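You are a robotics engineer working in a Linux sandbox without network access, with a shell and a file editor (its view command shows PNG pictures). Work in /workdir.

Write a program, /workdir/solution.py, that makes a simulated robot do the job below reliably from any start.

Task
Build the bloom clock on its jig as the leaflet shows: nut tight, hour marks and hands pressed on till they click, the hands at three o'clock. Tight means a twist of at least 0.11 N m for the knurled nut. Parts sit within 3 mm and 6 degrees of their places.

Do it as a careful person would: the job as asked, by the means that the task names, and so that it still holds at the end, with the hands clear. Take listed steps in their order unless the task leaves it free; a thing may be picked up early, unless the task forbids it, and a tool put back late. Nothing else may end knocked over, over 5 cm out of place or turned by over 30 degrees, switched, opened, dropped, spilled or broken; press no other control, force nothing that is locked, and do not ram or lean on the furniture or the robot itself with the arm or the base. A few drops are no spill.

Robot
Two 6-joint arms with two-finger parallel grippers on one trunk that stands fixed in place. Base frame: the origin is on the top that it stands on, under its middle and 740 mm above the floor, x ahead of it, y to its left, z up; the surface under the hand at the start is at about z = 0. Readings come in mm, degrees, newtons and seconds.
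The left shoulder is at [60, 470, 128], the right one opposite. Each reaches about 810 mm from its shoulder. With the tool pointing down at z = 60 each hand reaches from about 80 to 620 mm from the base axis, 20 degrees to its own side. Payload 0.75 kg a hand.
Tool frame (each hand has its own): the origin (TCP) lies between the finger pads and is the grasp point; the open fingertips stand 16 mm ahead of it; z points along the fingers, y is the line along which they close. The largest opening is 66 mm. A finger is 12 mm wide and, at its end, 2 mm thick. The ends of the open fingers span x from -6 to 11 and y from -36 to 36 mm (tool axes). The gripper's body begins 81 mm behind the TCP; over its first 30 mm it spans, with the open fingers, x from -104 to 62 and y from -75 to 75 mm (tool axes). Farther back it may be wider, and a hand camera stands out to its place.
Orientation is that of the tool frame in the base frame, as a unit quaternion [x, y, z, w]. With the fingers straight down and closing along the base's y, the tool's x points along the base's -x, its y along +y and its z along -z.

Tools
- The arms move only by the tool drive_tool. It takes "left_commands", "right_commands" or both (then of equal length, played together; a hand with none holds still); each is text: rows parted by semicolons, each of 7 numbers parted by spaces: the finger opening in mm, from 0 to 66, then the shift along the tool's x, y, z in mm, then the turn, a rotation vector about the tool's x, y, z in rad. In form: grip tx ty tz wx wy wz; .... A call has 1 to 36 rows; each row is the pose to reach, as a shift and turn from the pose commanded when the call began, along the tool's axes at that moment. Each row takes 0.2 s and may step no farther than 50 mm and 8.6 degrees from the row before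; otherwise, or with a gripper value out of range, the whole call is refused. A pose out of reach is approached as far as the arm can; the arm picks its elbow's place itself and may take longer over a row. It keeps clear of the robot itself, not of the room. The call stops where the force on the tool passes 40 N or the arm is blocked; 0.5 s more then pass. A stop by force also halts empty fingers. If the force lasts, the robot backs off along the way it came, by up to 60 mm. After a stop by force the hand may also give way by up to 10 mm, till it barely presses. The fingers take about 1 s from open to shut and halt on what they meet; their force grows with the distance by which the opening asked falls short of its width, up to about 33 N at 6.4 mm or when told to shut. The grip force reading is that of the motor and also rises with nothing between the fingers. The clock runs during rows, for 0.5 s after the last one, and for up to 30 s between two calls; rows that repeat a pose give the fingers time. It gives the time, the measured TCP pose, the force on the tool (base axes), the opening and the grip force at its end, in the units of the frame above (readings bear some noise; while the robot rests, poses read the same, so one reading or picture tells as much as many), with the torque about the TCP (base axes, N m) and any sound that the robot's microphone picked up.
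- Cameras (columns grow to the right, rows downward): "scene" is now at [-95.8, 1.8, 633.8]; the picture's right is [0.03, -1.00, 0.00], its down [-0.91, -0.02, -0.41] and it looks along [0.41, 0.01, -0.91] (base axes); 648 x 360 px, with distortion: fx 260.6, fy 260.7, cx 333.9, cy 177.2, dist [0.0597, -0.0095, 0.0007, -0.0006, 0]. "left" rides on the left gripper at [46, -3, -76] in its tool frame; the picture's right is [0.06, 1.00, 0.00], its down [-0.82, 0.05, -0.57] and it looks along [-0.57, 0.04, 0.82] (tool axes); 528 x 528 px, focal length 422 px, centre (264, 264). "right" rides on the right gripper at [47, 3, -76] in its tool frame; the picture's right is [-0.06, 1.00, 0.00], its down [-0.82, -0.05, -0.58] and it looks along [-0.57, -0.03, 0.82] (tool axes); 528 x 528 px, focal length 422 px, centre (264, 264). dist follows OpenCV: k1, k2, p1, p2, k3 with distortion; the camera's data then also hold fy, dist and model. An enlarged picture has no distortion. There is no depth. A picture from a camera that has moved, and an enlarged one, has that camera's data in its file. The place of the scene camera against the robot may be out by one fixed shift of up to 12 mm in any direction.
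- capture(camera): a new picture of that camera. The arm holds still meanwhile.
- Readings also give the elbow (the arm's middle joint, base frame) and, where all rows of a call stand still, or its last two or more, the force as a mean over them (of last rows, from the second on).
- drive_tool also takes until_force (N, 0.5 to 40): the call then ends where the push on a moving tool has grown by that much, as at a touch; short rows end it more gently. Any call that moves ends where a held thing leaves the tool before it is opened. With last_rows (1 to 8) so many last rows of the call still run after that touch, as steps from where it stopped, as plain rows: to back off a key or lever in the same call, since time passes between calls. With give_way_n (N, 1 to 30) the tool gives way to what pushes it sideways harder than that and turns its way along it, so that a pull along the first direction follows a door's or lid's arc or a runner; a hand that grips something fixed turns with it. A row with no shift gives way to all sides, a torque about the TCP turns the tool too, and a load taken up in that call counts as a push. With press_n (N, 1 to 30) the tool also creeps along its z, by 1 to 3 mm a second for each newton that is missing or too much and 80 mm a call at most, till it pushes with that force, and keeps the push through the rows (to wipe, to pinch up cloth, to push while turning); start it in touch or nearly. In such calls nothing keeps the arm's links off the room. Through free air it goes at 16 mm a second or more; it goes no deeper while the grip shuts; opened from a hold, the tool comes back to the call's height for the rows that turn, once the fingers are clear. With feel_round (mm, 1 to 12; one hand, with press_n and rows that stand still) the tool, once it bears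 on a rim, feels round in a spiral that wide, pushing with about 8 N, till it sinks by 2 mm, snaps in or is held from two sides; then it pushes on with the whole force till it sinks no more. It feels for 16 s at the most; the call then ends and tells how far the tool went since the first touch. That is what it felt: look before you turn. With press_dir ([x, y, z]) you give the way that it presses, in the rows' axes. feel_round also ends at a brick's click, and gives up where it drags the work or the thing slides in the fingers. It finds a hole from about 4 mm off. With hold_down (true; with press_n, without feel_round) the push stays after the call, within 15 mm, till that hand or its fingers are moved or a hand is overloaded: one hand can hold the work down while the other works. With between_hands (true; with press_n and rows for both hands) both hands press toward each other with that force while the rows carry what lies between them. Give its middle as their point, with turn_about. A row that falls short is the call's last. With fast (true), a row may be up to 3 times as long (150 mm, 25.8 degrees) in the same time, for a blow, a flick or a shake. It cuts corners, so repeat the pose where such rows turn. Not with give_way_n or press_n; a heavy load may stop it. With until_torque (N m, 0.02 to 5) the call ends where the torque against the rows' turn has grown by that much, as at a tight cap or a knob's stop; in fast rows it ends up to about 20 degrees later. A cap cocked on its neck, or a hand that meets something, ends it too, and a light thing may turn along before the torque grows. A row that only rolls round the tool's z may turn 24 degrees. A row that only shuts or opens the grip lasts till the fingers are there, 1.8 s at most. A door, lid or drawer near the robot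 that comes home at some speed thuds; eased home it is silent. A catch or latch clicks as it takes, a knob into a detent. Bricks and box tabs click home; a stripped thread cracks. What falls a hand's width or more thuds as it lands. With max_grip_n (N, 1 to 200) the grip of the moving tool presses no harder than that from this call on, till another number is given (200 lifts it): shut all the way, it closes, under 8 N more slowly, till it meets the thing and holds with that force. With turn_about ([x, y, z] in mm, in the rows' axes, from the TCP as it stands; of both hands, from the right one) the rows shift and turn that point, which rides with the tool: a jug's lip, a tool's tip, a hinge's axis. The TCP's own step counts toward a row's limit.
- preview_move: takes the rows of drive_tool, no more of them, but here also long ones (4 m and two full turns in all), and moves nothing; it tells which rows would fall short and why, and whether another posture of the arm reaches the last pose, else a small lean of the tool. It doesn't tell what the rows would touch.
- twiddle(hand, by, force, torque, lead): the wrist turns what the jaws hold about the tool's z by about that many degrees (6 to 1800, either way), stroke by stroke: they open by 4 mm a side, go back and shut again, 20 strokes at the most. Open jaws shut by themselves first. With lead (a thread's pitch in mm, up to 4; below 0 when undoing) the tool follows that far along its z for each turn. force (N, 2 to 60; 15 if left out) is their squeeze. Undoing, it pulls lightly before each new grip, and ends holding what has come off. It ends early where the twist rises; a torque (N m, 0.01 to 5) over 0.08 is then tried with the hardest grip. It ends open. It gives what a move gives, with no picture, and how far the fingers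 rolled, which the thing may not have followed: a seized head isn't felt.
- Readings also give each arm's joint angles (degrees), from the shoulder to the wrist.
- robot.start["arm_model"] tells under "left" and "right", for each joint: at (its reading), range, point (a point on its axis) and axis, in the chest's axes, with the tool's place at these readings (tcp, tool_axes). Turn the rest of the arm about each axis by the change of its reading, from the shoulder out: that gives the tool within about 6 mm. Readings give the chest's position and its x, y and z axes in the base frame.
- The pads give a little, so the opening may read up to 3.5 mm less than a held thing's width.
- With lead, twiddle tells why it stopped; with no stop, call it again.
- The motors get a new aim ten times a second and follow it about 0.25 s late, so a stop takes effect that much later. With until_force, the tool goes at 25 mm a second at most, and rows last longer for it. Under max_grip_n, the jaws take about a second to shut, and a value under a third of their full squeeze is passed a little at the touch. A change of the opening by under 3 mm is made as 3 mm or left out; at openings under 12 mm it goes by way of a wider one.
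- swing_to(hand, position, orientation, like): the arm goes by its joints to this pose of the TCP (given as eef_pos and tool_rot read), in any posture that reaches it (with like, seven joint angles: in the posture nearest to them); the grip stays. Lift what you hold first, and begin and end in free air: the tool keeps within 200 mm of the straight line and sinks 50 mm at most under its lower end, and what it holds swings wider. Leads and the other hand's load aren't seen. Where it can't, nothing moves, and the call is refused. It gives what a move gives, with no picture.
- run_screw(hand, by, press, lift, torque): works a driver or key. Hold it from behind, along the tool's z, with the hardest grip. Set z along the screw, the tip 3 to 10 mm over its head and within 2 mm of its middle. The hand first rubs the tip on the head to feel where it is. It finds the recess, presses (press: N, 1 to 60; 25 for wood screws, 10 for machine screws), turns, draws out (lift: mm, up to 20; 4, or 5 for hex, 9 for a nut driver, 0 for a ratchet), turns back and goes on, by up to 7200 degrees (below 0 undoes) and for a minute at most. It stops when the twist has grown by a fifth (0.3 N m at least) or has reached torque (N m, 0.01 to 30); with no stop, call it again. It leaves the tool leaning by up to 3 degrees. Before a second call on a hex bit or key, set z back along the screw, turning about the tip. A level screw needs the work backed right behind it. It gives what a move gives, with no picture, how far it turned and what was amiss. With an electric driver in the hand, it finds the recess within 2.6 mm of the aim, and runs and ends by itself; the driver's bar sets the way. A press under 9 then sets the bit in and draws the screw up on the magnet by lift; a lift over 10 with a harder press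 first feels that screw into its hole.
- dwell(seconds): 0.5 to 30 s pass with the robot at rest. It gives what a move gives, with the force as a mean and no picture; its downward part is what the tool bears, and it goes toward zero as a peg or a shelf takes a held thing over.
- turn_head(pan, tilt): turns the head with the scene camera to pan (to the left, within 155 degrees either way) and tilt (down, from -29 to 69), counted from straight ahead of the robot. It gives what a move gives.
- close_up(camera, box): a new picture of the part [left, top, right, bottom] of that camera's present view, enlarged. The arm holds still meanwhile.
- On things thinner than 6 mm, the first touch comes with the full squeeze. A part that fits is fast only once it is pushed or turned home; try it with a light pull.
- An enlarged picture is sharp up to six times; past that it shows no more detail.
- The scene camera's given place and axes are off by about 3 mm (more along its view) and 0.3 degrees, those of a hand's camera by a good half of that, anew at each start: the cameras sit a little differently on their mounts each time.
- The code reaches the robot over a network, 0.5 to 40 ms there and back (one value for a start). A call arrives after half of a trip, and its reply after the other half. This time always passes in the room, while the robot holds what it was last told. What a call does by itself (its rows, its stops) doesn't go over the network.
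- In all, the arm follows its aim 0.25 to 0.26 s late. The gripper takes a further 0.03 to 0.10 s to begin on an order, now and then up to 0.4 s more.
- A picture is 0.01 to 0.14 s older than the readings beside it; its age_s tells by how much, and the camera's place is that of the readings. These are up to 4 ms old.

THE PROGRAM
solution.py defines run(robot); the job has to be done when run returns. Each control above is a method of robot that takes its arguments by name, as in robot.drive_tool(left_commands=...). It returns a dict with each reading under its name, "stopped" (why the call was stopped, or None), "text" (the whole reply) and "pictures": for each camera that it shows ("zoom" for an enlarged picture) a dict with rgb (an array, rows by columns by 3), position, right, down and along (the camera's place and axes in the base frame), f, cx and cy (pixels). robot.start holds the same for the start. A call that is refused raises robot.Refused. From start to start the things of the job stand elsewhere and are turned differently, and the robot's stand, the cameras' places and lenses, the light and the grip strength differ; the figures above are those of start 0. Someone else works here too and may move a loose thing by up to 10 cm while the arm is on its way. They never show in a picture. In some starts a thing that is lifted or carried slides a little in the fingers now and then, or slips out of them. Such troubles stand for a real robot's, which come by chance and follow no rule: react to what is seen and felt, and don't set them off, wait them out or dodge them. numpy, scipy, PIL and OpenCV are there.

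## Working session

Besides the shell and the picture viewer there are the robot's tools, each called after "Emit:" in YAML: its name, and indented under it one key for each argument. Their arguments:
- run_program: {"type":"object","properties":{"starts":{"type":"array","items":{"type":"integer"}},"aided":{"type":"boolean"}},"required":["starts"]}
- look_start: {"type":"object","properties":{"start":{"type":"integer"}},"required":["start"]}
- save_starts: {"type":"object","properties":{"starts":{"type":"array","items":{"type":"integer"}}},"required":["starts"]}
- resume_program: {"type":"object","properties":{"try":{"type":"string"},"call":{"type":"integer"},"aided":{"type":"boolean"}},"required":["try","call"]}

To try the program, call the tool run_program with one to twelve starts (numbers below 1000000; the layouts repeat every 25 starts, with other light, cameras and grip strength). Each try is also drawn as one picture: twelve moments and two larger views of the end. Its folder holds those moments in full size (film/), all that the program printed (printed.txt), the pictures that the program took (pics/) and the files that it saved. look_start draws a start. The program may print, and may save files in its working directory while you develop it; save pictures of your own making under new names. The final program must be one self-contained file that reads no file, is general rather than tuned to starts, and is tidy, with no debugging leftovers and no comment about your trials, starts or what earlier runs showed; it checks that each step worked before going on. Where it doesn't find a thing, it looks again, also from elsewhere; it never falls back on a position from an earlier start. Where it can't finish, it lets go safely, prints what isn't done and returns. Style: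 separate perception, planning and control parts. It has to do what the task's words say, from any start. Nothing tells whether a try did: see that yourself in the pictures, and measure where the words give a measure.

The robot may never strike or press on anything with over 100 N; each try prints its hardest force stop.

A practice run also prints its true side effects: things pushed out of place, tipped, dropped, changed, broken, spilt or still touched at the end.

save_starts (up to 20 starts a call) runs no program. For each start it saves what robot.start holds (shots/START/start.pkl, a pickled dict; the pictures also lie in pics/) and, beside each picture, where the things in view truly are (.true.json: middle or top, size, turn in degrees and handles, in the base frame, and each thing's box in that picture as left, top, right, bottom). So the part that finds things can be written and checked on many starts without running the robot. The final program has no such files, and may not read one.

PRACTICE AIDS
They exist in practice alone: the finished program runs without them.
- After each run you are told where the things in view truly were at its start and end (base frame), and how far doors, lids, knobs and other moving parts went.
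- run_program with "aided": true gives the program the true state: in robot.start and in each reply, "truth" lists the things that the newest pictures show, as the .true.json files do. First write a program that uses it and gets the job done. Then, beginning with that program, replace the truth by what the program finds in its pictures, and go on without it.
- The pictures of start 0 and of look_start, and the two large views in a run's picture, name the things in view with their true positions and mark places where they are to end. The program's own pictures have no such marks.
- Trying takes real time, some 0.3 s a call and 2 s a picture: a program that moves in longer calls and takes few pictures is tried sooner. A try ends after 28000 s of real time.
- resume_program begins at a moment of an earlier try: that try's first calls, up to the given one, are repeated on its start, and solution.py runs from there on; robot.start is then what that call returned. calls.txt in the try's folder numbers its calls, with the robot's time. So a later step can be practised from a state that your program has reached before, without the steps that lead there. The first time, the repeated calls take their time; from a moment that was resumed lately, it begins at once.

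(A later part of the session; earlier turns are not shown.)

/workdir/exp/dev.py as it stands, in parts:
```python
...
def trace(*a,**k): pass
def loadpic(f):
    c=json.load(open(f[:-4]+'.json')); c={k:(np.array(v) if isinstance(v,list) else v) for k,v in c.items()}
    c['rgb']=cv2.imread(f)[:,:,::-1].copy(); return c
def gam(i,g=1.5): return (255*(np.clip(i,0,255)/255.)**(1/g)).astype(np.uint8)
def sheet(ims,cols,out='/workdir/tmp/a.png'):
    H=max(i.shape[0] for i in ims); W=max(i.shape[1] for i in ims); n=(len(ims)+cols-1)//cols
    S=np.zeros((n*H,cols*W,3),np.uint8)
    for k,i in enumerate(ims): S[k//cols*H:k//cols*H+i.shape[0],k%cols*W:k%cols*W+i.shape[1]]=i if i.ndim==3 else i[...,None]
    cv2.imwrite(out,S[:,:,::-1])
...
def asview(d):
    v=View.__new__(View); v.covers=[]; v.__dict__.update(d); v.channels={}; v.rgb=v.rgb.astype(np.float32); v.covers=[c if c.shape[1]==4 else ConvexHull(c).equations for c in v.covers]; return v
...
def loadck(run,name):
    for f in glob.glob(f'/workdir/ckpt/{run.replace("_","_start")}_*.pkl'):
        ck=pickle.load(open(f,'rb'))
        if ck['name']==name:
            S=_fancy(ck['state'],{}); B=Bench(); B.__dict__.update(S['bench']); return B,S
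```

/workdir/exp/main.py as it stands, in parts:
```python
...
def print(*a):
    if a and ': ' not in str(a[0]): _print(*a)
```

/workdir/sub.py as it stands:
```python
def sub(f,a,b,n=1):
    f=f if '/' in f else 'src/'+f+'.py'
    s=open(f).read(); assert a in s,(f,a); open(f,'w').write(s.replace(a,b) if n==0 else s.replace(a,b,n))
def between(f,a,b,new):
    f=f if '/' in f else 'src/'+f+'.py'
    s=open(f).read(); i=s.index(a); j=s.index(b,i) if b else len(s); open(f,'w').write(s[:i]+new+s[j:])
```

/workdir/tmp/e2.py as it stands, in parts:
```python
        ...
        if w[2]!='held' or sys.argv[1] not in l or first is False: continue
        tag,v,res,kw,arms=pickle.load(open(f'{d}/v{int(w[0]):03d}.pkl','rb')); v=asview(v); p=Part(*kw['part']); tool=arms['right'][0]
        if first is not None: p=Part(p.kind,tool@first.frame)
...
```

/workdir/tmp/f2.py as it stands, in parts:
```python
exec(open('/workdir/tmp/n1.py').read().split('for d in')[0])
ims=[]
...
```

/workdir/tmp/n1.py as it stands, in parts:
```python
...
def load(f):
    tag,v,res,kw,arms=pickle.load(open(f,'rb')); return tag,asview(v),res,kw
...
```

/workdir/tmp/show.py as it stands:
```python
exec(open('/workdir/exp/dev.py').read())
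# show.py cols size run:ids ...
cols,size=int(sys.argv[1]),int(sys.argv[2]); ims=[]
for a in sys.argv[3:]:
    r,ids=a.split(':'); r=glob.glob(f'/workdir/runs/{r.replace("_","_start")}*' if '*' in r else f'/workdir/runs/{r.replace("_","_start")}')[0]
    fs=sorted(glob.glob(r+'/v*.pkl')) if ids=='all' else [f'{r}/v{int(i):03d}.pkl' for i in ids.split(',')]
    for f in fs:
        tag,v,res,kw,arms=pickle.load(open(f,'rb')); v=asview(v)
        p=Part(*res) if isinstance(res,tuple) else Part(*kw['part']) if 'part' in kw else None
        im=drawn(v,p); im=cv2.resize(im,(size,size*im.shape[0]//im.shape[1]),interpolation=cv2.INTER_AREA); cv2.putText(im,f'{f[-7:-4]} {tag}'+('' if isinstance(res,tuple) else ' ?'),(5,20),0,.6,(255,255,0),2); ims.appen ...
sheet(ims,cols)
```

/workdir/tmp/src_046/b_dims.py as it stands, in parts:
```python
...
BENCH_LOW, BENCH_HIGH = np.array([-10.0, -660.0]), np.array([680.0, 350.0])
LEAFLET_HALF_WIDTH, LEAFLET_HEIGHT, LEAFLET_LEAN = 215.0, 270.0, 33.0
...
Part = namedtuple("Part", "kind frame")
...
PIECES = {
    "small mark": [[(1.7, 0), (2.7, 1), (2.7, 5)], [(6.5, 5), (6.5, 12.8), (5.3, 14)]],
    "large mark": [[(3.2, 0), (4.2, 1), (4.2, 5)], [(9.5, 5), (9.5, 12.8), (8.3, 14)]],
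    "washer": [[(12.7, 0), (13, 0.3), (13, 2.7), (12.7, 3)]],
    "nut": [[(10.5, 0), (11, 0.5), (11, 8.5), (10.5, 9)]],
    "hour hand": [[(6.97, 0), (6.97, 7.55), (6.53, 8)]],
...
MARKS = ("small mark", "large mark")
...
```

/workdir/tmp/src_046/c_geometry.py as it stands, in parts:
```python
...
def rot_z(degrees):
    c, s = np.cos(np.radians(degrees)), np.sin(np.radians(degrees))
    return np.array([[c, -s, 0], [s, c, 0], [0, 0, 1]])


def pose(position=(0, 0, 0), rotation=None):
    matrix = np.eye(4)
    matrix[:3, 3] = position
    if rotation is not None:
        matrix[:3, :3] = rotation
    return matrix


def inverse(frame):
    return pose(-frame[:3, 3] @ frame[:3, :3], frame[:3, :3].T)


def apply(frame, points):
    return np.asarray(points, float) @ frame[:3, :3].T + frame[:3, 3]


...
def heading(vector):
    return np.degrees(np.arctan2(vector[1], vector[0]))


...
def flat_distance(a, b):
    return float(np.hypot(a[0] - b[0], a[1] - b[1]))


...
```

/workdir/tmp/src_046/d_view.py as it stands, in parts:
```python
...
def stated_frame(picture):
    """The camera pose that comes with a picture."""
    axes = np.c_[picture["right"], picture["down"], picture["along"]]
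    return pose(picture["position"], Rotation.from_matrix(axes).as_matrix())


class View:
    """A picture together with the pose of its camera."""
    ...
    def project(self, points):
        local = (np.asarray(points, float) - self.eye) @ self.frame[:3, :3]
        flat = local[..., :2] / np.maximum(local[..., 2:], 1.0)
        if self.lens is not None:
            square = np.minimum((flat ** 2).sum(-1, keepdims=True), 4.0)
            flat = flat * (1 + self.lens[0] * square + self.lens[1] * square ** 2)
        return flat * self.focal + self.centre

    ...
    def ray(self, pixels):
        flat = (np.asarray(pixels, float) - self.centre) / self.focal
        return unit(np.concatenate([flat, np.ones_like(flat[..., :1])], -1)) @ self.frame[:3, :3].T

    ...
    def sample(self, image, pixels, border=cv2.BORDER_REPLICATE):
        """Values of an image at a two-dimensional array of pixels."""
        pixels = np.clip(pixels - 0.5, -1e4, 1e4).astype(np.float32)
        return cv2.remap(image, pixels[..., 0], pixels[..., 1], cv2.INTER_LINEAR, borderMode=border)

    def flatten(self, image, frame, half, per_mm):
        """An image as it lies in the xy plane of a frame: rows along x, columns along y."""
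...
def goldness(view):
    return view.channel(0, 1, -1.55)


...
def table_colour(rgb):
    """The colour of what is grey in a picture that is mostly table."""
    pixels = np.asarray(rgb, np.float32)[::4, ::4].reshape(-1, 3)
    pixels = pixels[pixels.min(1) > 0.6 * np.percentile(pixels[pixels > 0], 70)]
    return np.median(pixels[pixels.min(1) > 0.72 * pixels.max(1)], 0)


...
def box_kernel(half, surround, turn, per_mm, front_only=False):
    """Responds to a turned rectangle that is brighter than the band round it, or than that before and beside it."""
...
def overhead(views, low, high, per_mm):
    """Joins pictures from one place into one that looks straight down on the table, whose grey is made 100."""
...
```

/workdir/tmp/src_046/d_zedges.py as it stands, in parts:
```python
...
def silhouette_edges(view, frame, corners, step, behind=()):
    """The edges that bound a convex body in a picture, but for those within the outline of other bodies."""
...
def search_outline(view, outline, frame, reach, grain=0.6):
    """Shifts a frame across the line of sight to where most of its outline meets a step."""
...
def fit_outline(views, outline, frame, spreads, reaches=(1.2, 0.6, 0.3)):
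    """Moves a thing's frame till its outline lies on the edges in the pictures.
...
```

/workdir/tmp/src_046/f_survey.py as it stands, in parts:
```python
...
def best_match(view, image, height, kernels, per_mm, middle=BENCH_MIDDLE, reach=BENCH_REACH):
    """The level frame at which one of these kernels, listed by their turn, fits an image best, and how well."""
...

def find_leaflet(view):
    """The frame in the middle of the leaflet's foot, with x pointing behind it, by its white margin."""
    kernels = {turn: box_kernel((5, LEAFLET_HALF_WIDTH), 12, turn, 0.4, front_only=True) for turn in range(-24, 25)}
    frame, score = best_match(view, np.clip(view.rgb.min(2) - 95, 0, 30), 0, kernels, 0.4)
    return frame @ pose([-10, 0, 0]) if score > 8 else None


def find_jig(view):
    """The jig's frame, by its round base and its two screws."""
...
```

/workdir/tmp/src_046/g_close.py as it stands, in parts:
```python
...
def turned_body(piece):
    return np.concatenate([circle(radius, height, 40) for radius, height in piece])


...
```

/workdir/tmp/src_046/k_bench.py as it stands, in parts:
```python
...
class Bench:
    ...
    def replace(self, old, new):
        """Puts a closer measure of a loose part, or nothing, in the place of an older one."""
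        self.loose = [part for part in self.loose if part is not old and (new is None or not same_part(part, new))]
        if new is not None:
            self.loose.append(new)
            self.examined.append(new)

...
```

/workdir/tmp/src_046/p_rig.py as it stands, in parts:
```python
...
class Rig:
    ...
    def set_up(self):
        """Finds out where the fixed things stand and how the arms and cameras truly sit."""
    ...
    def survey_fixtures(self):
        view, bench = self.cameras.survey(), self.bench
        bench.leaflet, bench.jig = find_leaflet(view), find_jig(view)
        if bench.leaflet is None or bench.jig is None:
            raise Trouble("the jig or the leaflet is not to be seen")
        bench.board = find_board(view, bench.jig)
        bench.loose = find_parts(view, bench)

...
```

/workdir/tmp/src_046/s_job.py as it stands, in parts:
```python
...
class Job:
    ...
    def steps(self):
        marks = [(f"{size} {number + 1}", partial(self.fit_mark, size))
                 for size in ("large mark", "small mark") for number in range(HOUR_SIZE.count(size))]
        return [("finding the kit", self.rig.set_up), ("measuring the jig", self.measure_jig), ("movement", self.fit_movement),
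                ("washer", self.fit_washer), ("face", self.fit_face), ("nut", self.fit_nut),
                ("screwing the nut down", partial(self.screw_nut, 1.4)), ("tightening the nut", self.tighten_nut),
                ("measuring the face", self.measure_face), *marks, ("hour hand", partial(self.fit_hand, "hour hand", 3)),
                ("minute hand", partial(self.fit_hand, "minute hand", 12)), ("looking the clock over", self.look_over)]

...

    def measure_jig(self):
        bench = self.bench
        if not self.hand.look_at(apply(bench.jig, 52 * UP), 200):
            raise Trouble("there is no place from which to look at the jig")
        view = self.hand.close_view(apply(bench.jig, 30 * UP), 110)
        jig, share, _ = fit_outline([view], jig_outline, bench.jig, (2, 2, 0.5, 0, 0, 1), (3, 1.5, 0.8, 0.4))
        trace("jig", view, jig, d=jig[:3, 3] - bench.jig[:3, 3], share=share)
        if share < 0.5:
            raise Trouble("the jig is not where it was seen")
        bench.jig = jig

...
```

```bash
cd /workdir; cat > tmp/lf.py <<'EOF'
exec(open('/workdir/exp/dev.py').read())
def survey_of(run,which=1):
    d=f'/workdir/runs/{run}/pics'; fs=sorted(glob.glob(d+'/*.png'),key=lambda f:int(os.path.basename(f).split('_')[0]))
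    cast=table_colour(loadpic(d+'/000_scene.png')['rgb'])
    def V(f):
        p=loadpic(f); v=View(p,stated_frame(p)); v.rgb*=cast.mean()/cast; return v
    num=lambda f:int(os.path.basename(f).split('_')[0]); found=0
    for i,f in enumerate(fs):
        if f.endswith('scene.png'):
            j=i+1
            while j<len(fs) and fs[j].endswith('zoom.png') and num(fs[j])==num(fs[j-1])+1: j+=1
            if j-i>9:
                if found==which:
                    whole=V(f); tiles=[]
                    for g in fs[i+1:j]:
                        tile=V(g)
                        grid = np.stack(np.meshgrid(*(np.arange(4.0, length - 4, 4) for length in tile.size)), -1)
                        same = whole.sample(whole.rgb, whole.project(tile.eye + 500 * tile.ray(grid)))
                        tile.rgb *= np.median(same / np.maximum(tile.sample(tile.rgb, grid), 1)); tiles.append(tile)
                    return overhead(tiles,BENCH_LOW,BENCH_HIGH,1.5)
                found+=1
if __name__=='__main__':
    os.makedirs('tmp/sv',exist_ok=True)
    for d in sorted(glob.glob('runs/04[3-9]_start*')+glob.glob('runs/038_start*')):
        run=os.path.basename(d); f=f'tmp/sv/{run}.pkl'
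        if not os.path.exists(f):
            try: v=survey_of(run)
            except Exception as e: v=None
            if v is None: print(run,'none'); continue
            dd=dict(v.__dict__); dd['rgb']=np.clip(dd['rgb'],0,255).astype(np.uint8); dd['channels']={}; pickle.dump(dd,open(f,'wb'))
        v=asview(pickle.load(open(f,'rb')))
        kernels = {turn: box_kernel((5, LEAFLET_HALF_WIDTH), 12, turn, 0.4, front_only=True) for turn in range(-24, 25)}
        im=np.clip(v.rgb.min(2) - 95, 0, 30)
        fr,sc=best_match(v,im,0,kernels,0.4); J=find_jig(v)
        print(run,fr[:2,3],round(heading(fr[:3,0])),round(sc,1),'jig',J[:2,3],'rel',fr[:2,3]-J[:2,3],flush=True)
EOF
python3 tmp/lf.py; python3 - <<'EOF'
exec(open('/workdir/exp/dev.py').read())
sheet([cv2.resize(gam(asview(pickle.load(open(f'/workdir/tmp/sv/{r}.pkl','rb'))).rgb,1.3),None,fx=.55,fy=.55,interpolation=cv2.INTER_AREA) for r in ('046_start30','046_start44')],2)
EOF
```

```text
038_start0 [523.46 -89.62] 4 18.7 jig [313.53 -58.44] rel [209.93 -31.19]
038_start1 [544.59 -62.4 ] -1 22.5 jig [314.4  -63.93] rel [230.19   1.54]
038_start2 [ 507.93 -140.38] 1 23.6 jig [312.04 -64.11] rel [195.89 -76.27]
038_start3 [ 542.52 -103.97] 4 20.7 jig [359.55 -58.78] rel [182.97 -45.18]
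038_start5 [515.6   14.64] 11 17.5 jig [314.4  -54.56] rel [201.2  69.2]
038_start6 [587.98 -81.28] 5 21.4 jig [ 363.09 -109.42] rel [224.89  28.14]
038_start7 [588.29 -91.79] 4 21.9 jig [ 361.63 -118.59] rel [226.66  26.79]
038_start8 [ 499.72 -178.68] 15 20.7 jig [312.51 -64.78] rel [ 187.21 -113.9 ]
043_start0 [523.45 -89.66] 4 18.7 jig [313.53 -58.39] rel [209.92 -31.27]
043_start10 [602.25  -3.45] 1 23.9 jig [ 371.49 -114.29] rel [230.76 110.84]
043_start11 [ 553.28 -249.56] 3 19.9 jig [ 366.67 -113.65] rel [ 186.61 -135.91]
043_start12 [517.06   3.28] 5 20.6 jig [359.59 -56.82] rel [157.47  60.1 ]
043_start13 [ 594.26 -114.11] 3 22.5 jig [365.18 -64.28] rel [229.08 -49.83]
043_start2 [ 508.01 -140.4 ] 1 23.5 jig [312.1  -64.11] rel [195.91 -76.28]
043_start8 [ 499.74 -178.67] 15 20.7 jig [312.59 -64.8 ] rel [ 187.15 -113.87]
043_start9 [495.32  16.2 ] 5 18.9 jig [318.7  -63.17] rel [176.62  79.37]
044_start14 [500.35  29.21] 4 18.7 jig [355.19 -64.83] rel [145.16  94.04]
044_start15 [ 522.05 -179.11] -4 22.8 jig [312.16 -67.16] rel [ 209.9  -111.94]
044_start16 [485.14  38.35] 9 21.8 jig [308.37 -63.38] rel [176.78 101.73]
044_start17 [ 547.43 -129.18] -4 22.5 jig [316.77 -62.12] rel [230.66 -67.06]
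044_start18 [528.61  12.76] 3 20.3 jig [359.96 -60.14] rel [168.65  72.9 ]
044_start19 [544.43  47.37] 1 22.0 jig [312.31 -60.92] rel [232.12 108.29]
045_start3 [ 542.51 -103.91] 4 20.7 jig [359.47 -58.78] rel [183.04 -45.13]
045_start7 [588.24 -91.81] 4 22.1 jig [ 361.69 -118.61] rel [226.55  26.8 ]
046_start26 [545.47 -64.74] -1 22.8 jig [313.4  -63.78] rel [232.07  -0.95]
046_start28 [ 537.58 -103.17] 4 20.5 jig [355.3  -59.18] rel [182.27 -43.99]
046_start29 [520.49 -90.82] -3 22.7 jig [312.39 -62.56] rel [208.1  -28.26]
046_start30 [ -4.71 137.67] 0 18.5 jig [311.19 -60.74] rel [-315.9   198.41]
046_start31 [580.48 -83.78] 5 23.9 jig [ 358.59 -111.44] rel [221.88  27.66]
046_start32 [584.78 -74.99] 3 23.3 jig [ 359.03 -100.38] rel [225.74  25.39]
046_start39 [515.48  35.83] 5 19.8 jig [368.96 -60.96] rel [146.52  96.8 ]
046_start40 [ 524.49 -174.33] -5 20.4 jig [311.83 -61.99] rel [ 212.65 -112.34]
046_start41 [490.21  40.77] 9 22.0 jig [310.   -63.07] rel [180.21 103.84]
046_start42 [ 540.24 -130.66] -3 23.2 jig [309.03 -61.63] rel [231.21 -69.03]
046_start43 [533.03  16.77] 3 21.1 jig [364.35 -56.81] rel [168.68  73.57]
046_start44 [547.63  55.46] 1 22.4 jig [312.9  -54.45] rel [234.74 109.91]
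```

View /workdir/tmp/a.png

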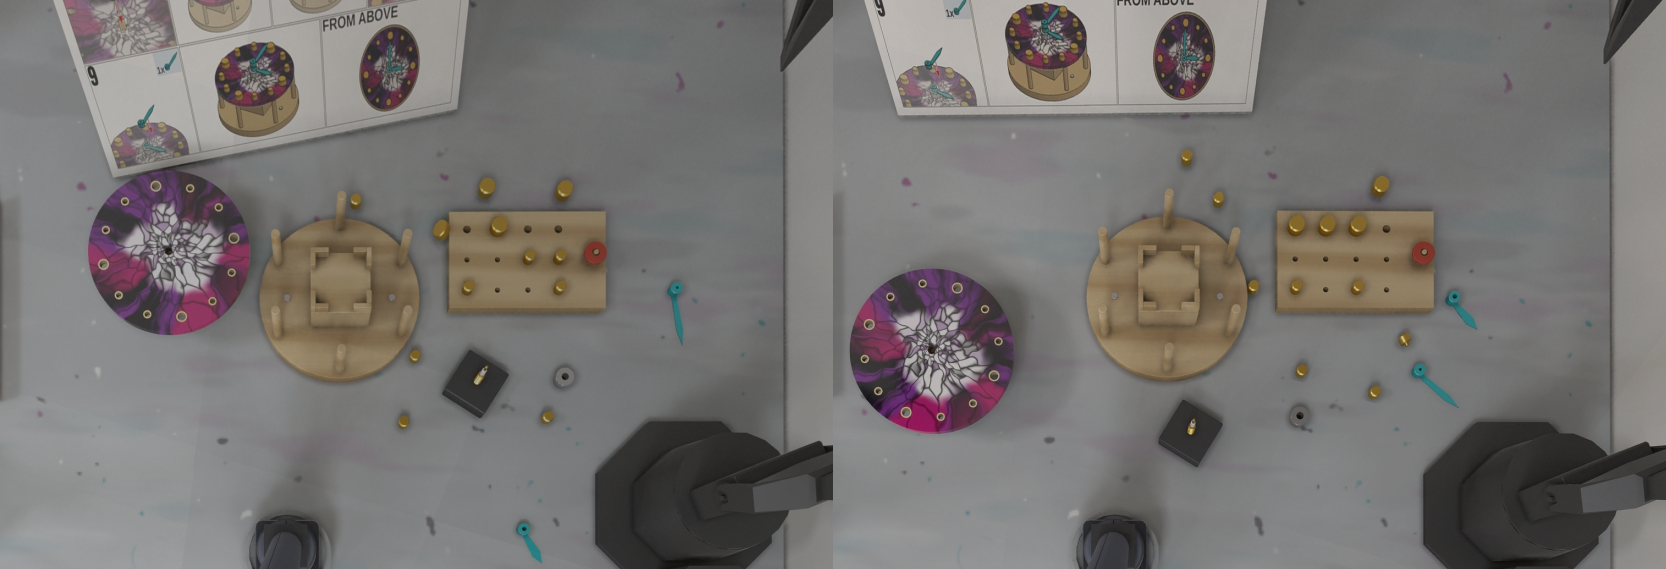

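```bash
cd /workdir; cat > tmp/lf2.py <<'EOF'
exec(open('/workdir/exp/dev.py').read())
kernels = {turn: box_kernel((5, LEAFLET_HALF_WIDTH), 12, turn, 0.4, front_only=True) for turn in range(-24, 25)}
seen=set()
for f in sorted(glob.glob('tmp/sv/*.pkl')):
    s=f.split('start')[1]
    if s in seen: continue
    seen.add(s)
    v=asview(pickle.load(open(f,'rb'))); J=find_jig(v); out=''
    for lo,hi in ((95,30),(95,45),(90,60)):
        im=np.clip(v.rgb.min(2) - lo, 0, hi); mid=apply(J,[200,0,0])
        fr,sc=best_match(v,im,0,kernels,0.4,mid,190)
        rim=max(len(k) for k in kernels.values())//2; flat=v.flatten(im.astype(np.float32),pose([*mid[:2],0]),190+rim/.4,.4); second=0
        for turn,k in kernels.items():
            M=cv2.matchTemplate(flat,k,cv2.TM_CCORR); g=(np.stack(np.meshgrid(np.arange(len(M)),np.arange(len(M)),indexing='ij'),-1)-(len(M)-1)/2)/.4+mid[:2]
            far=np.abs((g-fr[:2,3])@fr[:2,0])>15; second=max(second,M[far].max())
        out+=f' | {(fr[:2,3]-J[:2,3]).round()} {heading(fr[:3,0]):3.0f} {sc:4.1f} {second/sc:.2f}'
    print(s[:-4],out,flush=True)
EOF
python3 tmp/lf2.py
```

```text
0  | [210. -34.]   4 19.3 0.34 | [210. -33.]   4 21.4 0.39 | [210. -33.]   4 24.8 0.40
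1  | [230.   1.]  -1 22.7 0.30 | [230.   2.]  -1 27.2 0.36 | [230.   2.]  -1 30.8 0.36
2  | [196. -76.]   1 23.0 0.32 | [196. -76.]   1 27.5 0.39 | [196. -76.]   1 30.9 0.43
3  | [183. -44.]   4 20.7 0.33 | [183. -44.]   4 22.2 0.38 | [183. -44.]   4 25.7 0.39
5  | [202.  64.]  11 17.7 0.38 | [203.  64.]  11 18.6 0.53 | [203.  64.]  11 22.2 0.52
6  | [225.  26.]   5 21.7 0.31 | [225.  26.]   5 23.0 0.38 | [225.  26.]   5 26.7 0.37
7  | [227.  22.]   4 22.2 0.29 | [227.  24.]   4 26.2 0.34 | [227.  24.]   4 29.8 0.36
8  | [ 188. -114.]  15 20.8 0.34 | [ 188. -113.]  15 22.1 0.43 | [ 188. -114.]  15 25.6 0.41
10  | [231. 112.]   1 23.6 0.29 | [231. 114.]   1 31.1 0.31 | [231. 113.]   1 34.8 0.33
11  | [ 187. -140.]   3 20.1 0.34 | [ 187. -139.]   3 20.8 0.41 | [ 187. -140.]   3 24.6 0.39
12  | [157.  63.]   5 21.0 0.32 | [157.  63.]   5 24.3 0.37 | [157.  64.]   5 27.8 0.40
13  | [229. -50.]   3 22.3 0.29 | [229. -49.]   3 26.0 0.34 | [229. -49.]   3 29.5 0.36
9  | [177.  77.]   5 18.6 0.37 | [177.  77.]   5 19.7 0.47 | [177.  77.]   5 23.2 0.45
14  | [145.  93.]   4 18.7 0.37 | [145.  94.]   4 21.6 0.41 | [145.  94.]   4 24.5 0.44
15  | [ 210. -113.]  -4 23.0 0.31 | [ 210. -112.]  -4 25.5 0.39 | [ 210. -113.]  -4 29.2 0.42
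16  | [177.  98.]   9 21.4 0.33 | [177.  99.]   9 25.9 0.37 | [177. 100.]   9 29.2 0.39
17  | [231. -69.]  -4 22.3 0.31 | [230. -68.]  -4 26.2 0.36 | [231. -68.]  -4 30.0 0.38
18  | [169.  66.]   3 20.3 0.32 | [169.  69.]   3 25.7 0.36 | [169.  69.]   3 28.8 0.39
19  | [232. 109.]   1 22.2 0.31 | [232. 109.]   1 29.5 0.32 | [232. 109.]   1 32.9 0.36
26  | [232.   0.]  -1 22.9 0.30 | [232.   2.]  -1 28.1 0.33 | [232.   2.]  -1 32.1 0.34
28  | [182. -45.]   4 20.4 0.34 | [182. -44.]   4 22.5 0.37 | [182. -45.]   4 26.0 0.39
29  | [208. -29.]  -3 22.6 0.30 | [208. -29.]  -3 25.4 0.40 | [208. -30.]  -3 29.2 0.44
30  | [200.  66.]  11 18.5 0.37 | [201.  66.]  11 19.8 0.45 | [201.  66.]  11 23.3 0.50
31  | [222.  24.]   5 23.9 0.28 | [222.  24.]   5 29.6 0.34 | [223.  24.]   5 33.6 0.35
32  | [225.  28.]   3 23.2 0.29 | [226.  29.]   3 26.8 0.36 | [226.  29.]   3 30.2 0.38
39  | [147.  91.]   5 19.4 0.34 | [147.  94.]   5 22.4 0.40 | [147.  94.]   5 25.4 0.40
40  | [ 212. -114.]  -5 20.7 0.34 | [ 213. -113.]  -5 22.3 0.42 | [ 212. -114.]  -5 26.0 0.46
41  | [180. 104.]   9 22.0 0.32 | [180. 104.]   9 26.7 0.35 | [180. 105.]   9 29.9 0.40
42  | [231. -73.]  -3 22.4 0.30 | [232. -66.]  -3 28.3 0.34 | [232. -66.]  -3 32.8 0.36
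43  | [169.  69.]   3 20.3 0.33 | [168.  91.]   3 23.9 0.39 | [169.  70.]   3 27.1 0.40
44  | [235. 110.]   1 22.2 0.32 | [235. 110.]   1 31.7 0.31 | [235. 111.]   1 36.6 0.34
```

```bash
cd /workdir; cat > tmp/ed.py <<'EOF'
import sys; sys.path.insert(0,'/workdir')
from sub import *
sub('f_survey','''def find_leaflet(view):
    """The frame in the middle of the leaflet's foot, with x pointing behind it, by its white margin."""''','''def find_leaflet(view, jig):
    """The frame in the middle of the leaflet's foot, with x pointing behind it, by its white margin behind the jig."""''')
sub('f_survey','''np.clip(view.rgb.min(2) - 95, 0, 30), 0, kernels, 0.4)''','''np.clip(view.rgb.min(2) - 95, 0, 30), 0, kernels, 0.4, apply(jig, [230, 0, 0]), 220)''')
sub('p_rig','''        bench.leaflet, bench.jig = find_leaflet(view), find_jig(view)
        if bench.leaflet is None or bench.jig is None:
''','''        bench.jig = find_jig(view)
        bench.leaflet = None if bench.jig is None else find_leaflet(view, bench.jig)
        if bench.leaflet is None:
''')
sub('s_job','''("finding the kit", self.rig.set_up), ("measuring the jig", self.measure_jig), ("movement", self.fit_movement),
                ("washer", self.fit_washer), ("face", self.fit_face), ("nut", self.fit_nut),
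''','''("finding the kit", self.find_kit), ("movement", self.fit_movement),
                ("washer", self.fit_washer), ("face", self.fit_face), ("nut", self.fit_nut),
''')
sub('s_job','''    def measure_jig(self):
        bench = self.bench
''','''    def find_kit(self):
        """Surveys the bench, and measures the jig closely."""
        bench = self.bench
        self.rig.set_up()
''')
EOF
python3 tmp/ed.py; grep -h " over \| seated " runs/046_start26/trace.txt | cut -c1-170;  grep -c " over NONE" runs/046_*/trace.txt; grep -h " over " runs/046_*/trace.txt | grep -o "\[(0\.[0-9]*\|\[(1\.0" | cut -c3- | sort -n | awk '{a[NR]=$1} END {print NR, a[1],a[5],a[10],a[20],a[40],a[int(NR/2)]}'; python3 tmp/show.py 5 330 046_26:267,268 046_31:263,264
```

```text
259 t=1223 over large mark [238.51 -63.32  59.97] tilt 0.0 [(0.77, 'la', 0)] d=[-0.59 -1.44 -0.  ] [0. 0. 0.]
260 t=1223 over large mark [ 312.94 -137.22   60.01] tilt 0.0 [(0.82, 'la', 0)] d=[-0.66 -1.25  0.  ] [0. 0. 0.]
261 t=1223 over large mark [386.7  -62.26  60.03] tilt 0.0 [(0.7, 'la', 0)] d=[-0.32 -1.09  0.  ] [0. 0. 0.]
262 t=1223 over large mark [312.09  11.28  59.89] tilt 0.0 [(0.81, 'la', 0)] d=[ 0.13 -0.86  0.  ] [0. 0. 0.]
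263 t=1223 over small mark [ 276.06 -127.     59.94] tilt 0.0 [(0.75, 'sm', 0)] d=[-0.94  0.39 -0.  ] [0. 0. 0.]
264 t=1223 over small mark [ 248.73 -100.24   59.9 ] tilt 0.0 [(0.76, 'sm', 0)] d=[-0.61  0.39 -0.  ] [0. 0. 0.]
265 t=1223 over small mark [ 349.91 -126.68   59.99] tilt 0.0 [(0.71, 'sm', 0)] d=[-0.58 -0.33 -0.  ] [0. 0. 0.]
267 t=1226 seated NONE small mark [248.14 -26.55  59.87] [(0.0, 'sm', 0)]
268 t=1228 seated NONE small mark [248.14 -26.55  59.87] [(0.0, 'sm', 0)]
270 t=1234 over large mark [238.52 -63.29  59.97] tilt 0.0 [(0.78, 'la', 0)] d=[-0.59 -1.41 -0.  ] [0. 0. 0.]
271 t=1234 over large mark [ 313.01 -136.9    60.01] tilt 0.0 [(0.75, 'la', 0)] d=[-0.59 -0.93  0.  ] [0. 0. 0.]
272 t=1234 over large mark [386.7  -62.21  60.03] tilt 0.0 [(0.7, 'la', 0)] d=[-0.32 -1.03  0.  ] [0. 0. 0.]
273 t=1234 over large mark [312.05  11.32  59.89] tilt 0.0 [(0.8, 'la', 0)] d=[ 0.09 -0.82  0.  ] [0. 0. 0.]
274 t=1234 over small mark [ 276.07 -127.13   59.94] tilt 0.0 [(0.74, 'sm', 0)] d=[-0.93  0.26 -0.  ] [0. 0. 0.]
275 t=1234 over small mark [ 248.74 -100.2    59.9 ] tilt 0.0 [(0.76, 'sm', 0)] d=[-0.6   0.43 -0.  ] [0. 0. 0.]
276 t=1234 over small mark [ 349.99 -126.59   59.99] tilt 0.0 [(0.74, 'sm', 0)] d=[-0.49 -0.24 -0.  ] [0. 0. 0.]
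277 t=1234 over small mark [248.04 -26.2   59.87] tilt 0.0 [(0.64, 'sm', 0)] d=[-0.1   0.35 -0.  ] [0. 0. 0.]
278 t=1234 over small mark [376.84 -99.28  60.03] tilt 0.0 [(0.76, 'sm', 0)] d=[-0.46 -0.92 -0.  ] [0. 0. 0.]
279 t=1234 over small mark [274.82   1.18  59.8 ] tilt 0.0 [(0.73, 'sm', 0)] d=[ 0.02  0.21 -0.  ] [0. 0. 0.]
280 t=1234 over small mark [376.49 -25.22  59.91] tilt 0.0 [(0.77, 'sm', 0)] d=[ 0.36 -0.22  0.  ] [0. 0. 0.]
281 t=1234 over small mark [349.15   1.66  59.73] tilt 0.0 [(0.73, 'sm', 0)] d=[0.6  0.52 0.  ] [0. 0. 0.]
282 t=1234 over hour hand [312.1  -62.53  75.  ] tilt 0.0 [(0.79, 'ho', 0), (0.78, 'ho', 0), (0.78, 'ho', 0), (0.62, 'ho', 0)] d=[0.13 0.03 0.  ] [ 0.    0.   -0.49]
283 t=1234 over minute hand [311.75 -62.42  83.3 ] tilt 0.0 [(0.95, 'mi', 0), (0.96, 'mi', 0), (0.96, 'mi', 0), (0.95, 'mi', 0)] d=[-0.2  -0.04  0.  ] [0.   0.   0.17]
== checkpoint looking the clock over call 1019 t=1235.4
runs/046_start26/trace.txt:0
runs/046_start28/trace.txt:0
runs/046_start29/trace.txt:0
runs/046_start30/trace.txt:0
runs/046_start31/trace.txt:0
runs/046_start32/trace.txt:0
runs/046_start39/trace.txt:0
runs/046_start40/trace.txt:0
runs/046_start41/trace.txt:0
runs/046_start42/trace.txt:0
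runs/046_start43/trace.txt:0
runs/046_start44/trace.txt:0
163 0.61 0.64 0.67 0.7 0.71 0.74
```

View /workdir/tmp/a.png

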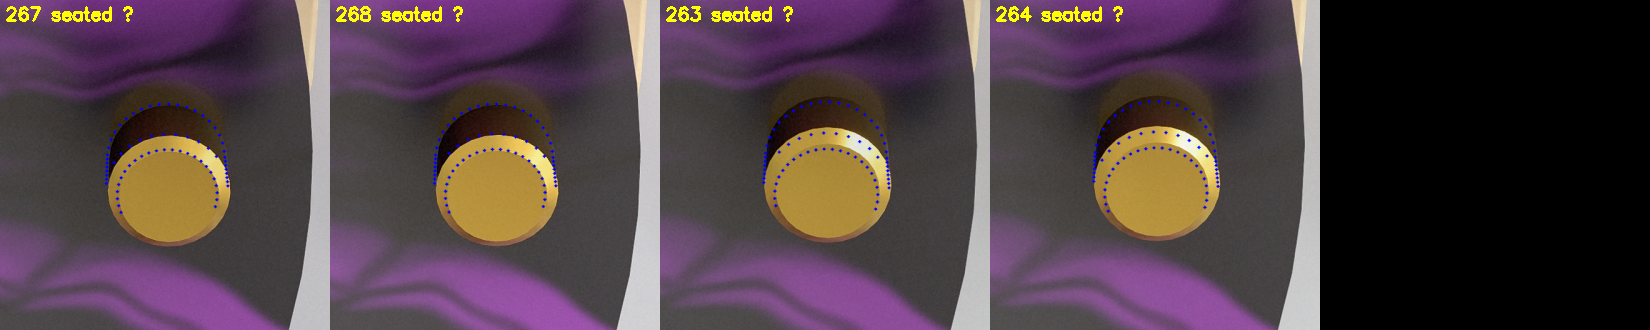

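```bash
cd /workdir; grep -c " seated " runs/04[36]_*/trace.txt | tr '\n' ' '; echo; grep -h " seated \| tap " runs/043_*/trace.txt runs/046_*/trace.txt | cut -c1-200 | head -20; cat tmp/n1.py | head -12; cat > tmp/c1.py <<'EOF'
exec(open('/workdir/tmp/n1.py').read().split('for d in')[0])
def capg(kind,view,frame): return [(goldness(view), silhouette_edges(view, frame, turned_body(PIECES[kind][1][1:]), 1.0))]
def capc(kind,view,frame): return [(view.rgb, silhouette_edges(view, frame, turned_body(PIECES[kind][1][1:]), 1.0))]
def F(v,p,o):
    o=partial(o,p.kind); return fit_outline([v],o,search_outline(v,o,p.frame,4).frame,(1,1,1,0,0,0))
R={capg:([],[],[]),capc:([],[],[])}
for d in sorted(glob.glob('runs/046_start*')):
    for l in open(d+'/trace.txt'):
        w=l.split()
        if len(w)>2 and w[2]=='seated':
            L=load(f'{d}/v{int(w[0]):03d}.pkl'); p=Part(*L[3]['part'])
            if p.kind in MARKS: print(d,w[0],[(round(f.share,2),f.frame[:3,3]-p.frame[:3,3]) for f in (F(L[1],p,o) for o in R)])
        if len(w)>4 and w[2]=='over' and w[3]=='minute':
            v=load(f'{d}/v{int(w[0]):03d}.pkl')[1]; B,S=loadck(os.path.basename(d).replace('start',''),'minute hand')
            for p in B.fitted:
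                if p.kind in MARKS:
                    q=Part(p.kind,B.face@pose(rotation=rot_z(15))@inverse(B.face)@p.frame)
                    for o in R:
                        f=F(v,p,o); R[o][0].append(f.share); R[o][2].append(flat_distance(f.frame[:3,3],p.frame[:3,3])); R[o][1].append(F(v,q,o).share)
for o in R: print(o.__name__,np.percentile(R[o][0],[0,2,10,50]),np.percentile(R[o][1],[50,90,100]),np.percentile(R[o][2],[50,90,100]))
EOF
python3 tmp/c1.py
```

```text
runs/043_start0/trace.txt:2 runs/043_start10/trace.txt:2 runs/043_start11/trace.txt:2 runs/043_start12/trace.txt:2 runs/043_start13/trace.txt:2 runs/043_start2/trace.txt:2 runs/043_start8/trace.txt:2 runs/043_start9/trace.txt:2 runs/046_start26/trace.txt:2 runs/046_start28/trace.txt:1 runs/046_start29/trace.txt:1 runs/046_start30/trace.txt:0 runs/046_start31/trace.txt:2 runs/046_start32/trace.txt:0 runs/046_start39/trace.txt:2 runs/046_start40/trace.txt:1 runs/046_start41/trace.txt:0 runs/046_start42/trace.txt:0 runs/046_start43/trace.txt:0 runs/046_start44/trace.txt:1 
249 t=1160 seated hour hand [309.75 -57.91  74.52] tilt 0.0 [(0.94, 'ho', 0), (0.94, 'ho', 0), (0.94, 'ho', 0), (0.94, 'ho', 0)] d=[ 0.7  -0.21 -0.48] [0.   0.   1.01]
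264 t=1210 seated minute hand [310.09 -57.43  82.62] tilt 0.0 [(0.88, 'mi', 0), (0.88, 'mi', 0), (0.88, 'mi', 0), (0.61, 'mi', 0)] d=[ 0.34  0.3  -0.68] [0.   0.   0.03]
260 t=1180 seated hour hand [ 364.68 -108.49   74.8 ] tilt 0.0 [(0.94, 'ho', 0), (0.94, 'ho', 0), (0.93, 'ho', 0), (0.94, 'ho', 0)] d=[ 0.19 -0.67 -0.2 ] [0.   0.   0.87]
275 t=1234 seated minute hand [ 364.82 -108.17   82.7 ] tilt 0.0 [(0.9, 'mi', 0), (0.89, 'mi', 0), (0.89, 'mi', 0), (0.89, 'mi', 0)] d=[ 0.45  0.32 -0.6 ] [0.   0.   0.87]
247 t=1114 seated hour hand [ 365.55 -112.34   74.63] tilt 0.0 [(0.9, 'ho', 0), (0.91, 'ho', 0), (0.91, 'ho', 0), (0.67, 'ho', 0)] d=[ 0.08 -0.36 -0.37] [ 0.    0.   -0.17]
263 t=1168 seated minute hand [ 367.01 -111.03   82.49] tilt 0.0 [(0.91, 'mi', 0), (0.91, 'mi', 0), (0.91, 'mi', 0), (0.91, 'mi', 0)] d=[ 1.61  1.36 -0.81] [ 0.    0.   -0.33]
266 t=1236 seated hour hand [352.95 -58.47  74.39] tilt 0.0 [(0.96, 'ho', 0), (0.95, 'ho', 0), (0.95, 'ho', 0), (0.66, 'ho', 0)] d=[-0.17 -0.3  -0.61] [ 0.    0.   -0.28]
282 t=1283 seated minute hand [353.08 -57.97  82.38] tilt 0.0 [(0.95, 'mi', 0), (0.95, 'mi', 0), (0.95, 'mi', 0), (0.95, 'mi', 0)] d=[ 0.4   0.76 -0.92] [0.  0.  0.3]
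280 t=1370 seated hour hand [355.85 -61.77  74.36] tilt 0.0 [(0.93, 'ho', 0), (0.93, 'ho', 0), (0.93, 'ho', 0), (0.92, 'ho', 0)] d=[-0.31 -0.91 -0.64] [0.   0.   0.17]
295 t=1416 seated minute hand [355.9  -61.2   82.22] tilt 0.0 [(0.94, 'mi', 0), (0.94, 'mi', 0), (0.94, 'mi', 0), (0.94, 'mi', 0)] d=[-0.07  0.54 -1.08] [0.   0.   0.58]
262 t=1168 seated hour hand [312.45 -62.74  74.24] tilt 0.0 [(0.92, 'ho', 0), (0.92, 'ho', 0), (0.92, 'ho', 0), (0.92, 'ho', 0)] d=[-0.22 -0.09 -0.76] [0.   0.   0.68]
277 t=1215 seated minute hand [312.21 -62.87  82.53] tilt 0.0 [(0.87, 'mi', 0), (0.86, 'mi', 0), (0.86, 'mi', 0), (0.86, 'mi', 0)] d=[-0.12  0.26 -0.77] [0.  0.  0.9]
242 t=1168 seated hour hand [303.44 -63.34  74.46] tilt 0.0 [(0.94, 'ho', 0), (0.94, 'ho', 0), (0.94, 'ho', 0), (0.93, 'ho', 0)] d=[-0.11 -0.05 -0.54] [0.   0.   0.39]
257 t=1232 seated minute hand [303.49 -62.79  82.11] tilt 0.0 [(0.91, 'mi', 0), (0.91, 'mi', 0), (0.91, 'mi', 0), (0.91, 'mi', 0)] d=[ 0.05  0.59 -1.19] [0.   0.   0.38]
252 t=1215 seated hour hand [314.79 -57.83  74.54] tilt 0.0 [(0.92, 'ho', 0), (0.92, 'ho', 0), (0.92, 'ho', 0), (0.65, 'ho', 0)] d=[ 0.65  1.54 -0.46] [0.   0.   0.25]
267 t=1266 seated minute hand [314.99 -57.55  82.45] tilt 0.0 [(0.87, 'mi', 0), (0.87, 'mi', 0), (0.87, 'mi', 0), (0.87, 'mi', 0)] d=[ 0.39  0.72 -0.85] [0.  0.  0.1]
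267 t=1226 seated NONE small mark [248.14 -26.55  59.87] [(0.0, 'sm', 0)]
268 t=1228 seated NONE small mark [248.14 -26.55  59.87] [(0.0, 'sm', 0)]
225 t=1078 seated small mark [395.48   6.24  61.14] tilt 0.0 [(0.99, 'sm', 0)] d=[-0.89  1.52  1.08] [0. 0. 0.]
227 t=1088 tap off=[0.06 0.39 0.23] opening=1.9
exec(open('/workdir/exp/dev.py').read())
import re
def load(f):
    tag,v,res,kw,arms=pickle.load(open(f,'rb')); return tag,asview(v),res,kw
def heights(v,part,reach=0.3):
    out=[]
    for im,e in outline_of(part.kind)(v,part.frame):
        e,px,n=edges_in_sight(v,part.frame,e)
        if len(e): out.append(sharpest_steps(v,im,px,n,max(reach*v.scale(part.frame[:3,3]),3))[1])
    return out
def noise(v,im,span):
    r=np.random.default_rng(0); px=r.uniform(20,len(v.rgb)-20,(200,2)); return np.percentile(sharpest_steps(v,im,px,circle(1,0,200)[:,:2],span)[1],[25,50,75])
runs/046_start26 267 [(1.0, array([ 0.17,  0.7 , -0.93])), (1.0, array([-0.28, -0.04,  0.79]))]
runs/046_start26 268 [(1.0, array([ 0.15,  0.65, -0.92])), (1.0, array([-0.3 , -0.09,  0.84]))]
runs/046_start28 225 [(0.97, array([-1.18,  1.12,  1.5 ])), (1.0, array([-1.32,  0.85,  1.99]))]
runs/046_start29 216 [(0.93, array([0.3 , 0.52, 0.25])), (0.97, array([-0.27, -0.37,  1.39]))]
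runs/046_start31 263 [(0.82, array([-0.59, -0.57,  0.23])), (1.0, array([-0.7 , -0.78,  0.97]))]
runs/046_start31 264 [(0.82, array([-0.6 , -0.67,  0.39])), (1.0, array([-0.72, -0.89,  1.17]))]
runs/046_start39 144 [(0.9, array([-1.47,  0.1 ,  1.7 ])), (1.0, array([-1.28,  0.39,  1.44]))]
runs/046_start39 162 [(1.0, array([ 0.18, -0.31,  2.35])), (1.0, array([ 0.33, -0.04,  1.85]))]
runs/046_start40 279 [(0.97, array([ 0.3 , -0.47,  0.38])), (0.97, array([ 0.37, -0.31,  0.28]))]
runs/046_start44 277 [(0.88, array([-0.67, -1.88,  0.68])), (1.0, array([-0.66, -2.  ,  1.12]))]
capg [0.42 0.53 0.62 0.78] [0.  0.  0.5] [0.92 1.73 2.69]
capc [0.95 0.95 0.98 1.  ] [0.56 0.75 0.9 ] [0.73 1.35 2.46]
```

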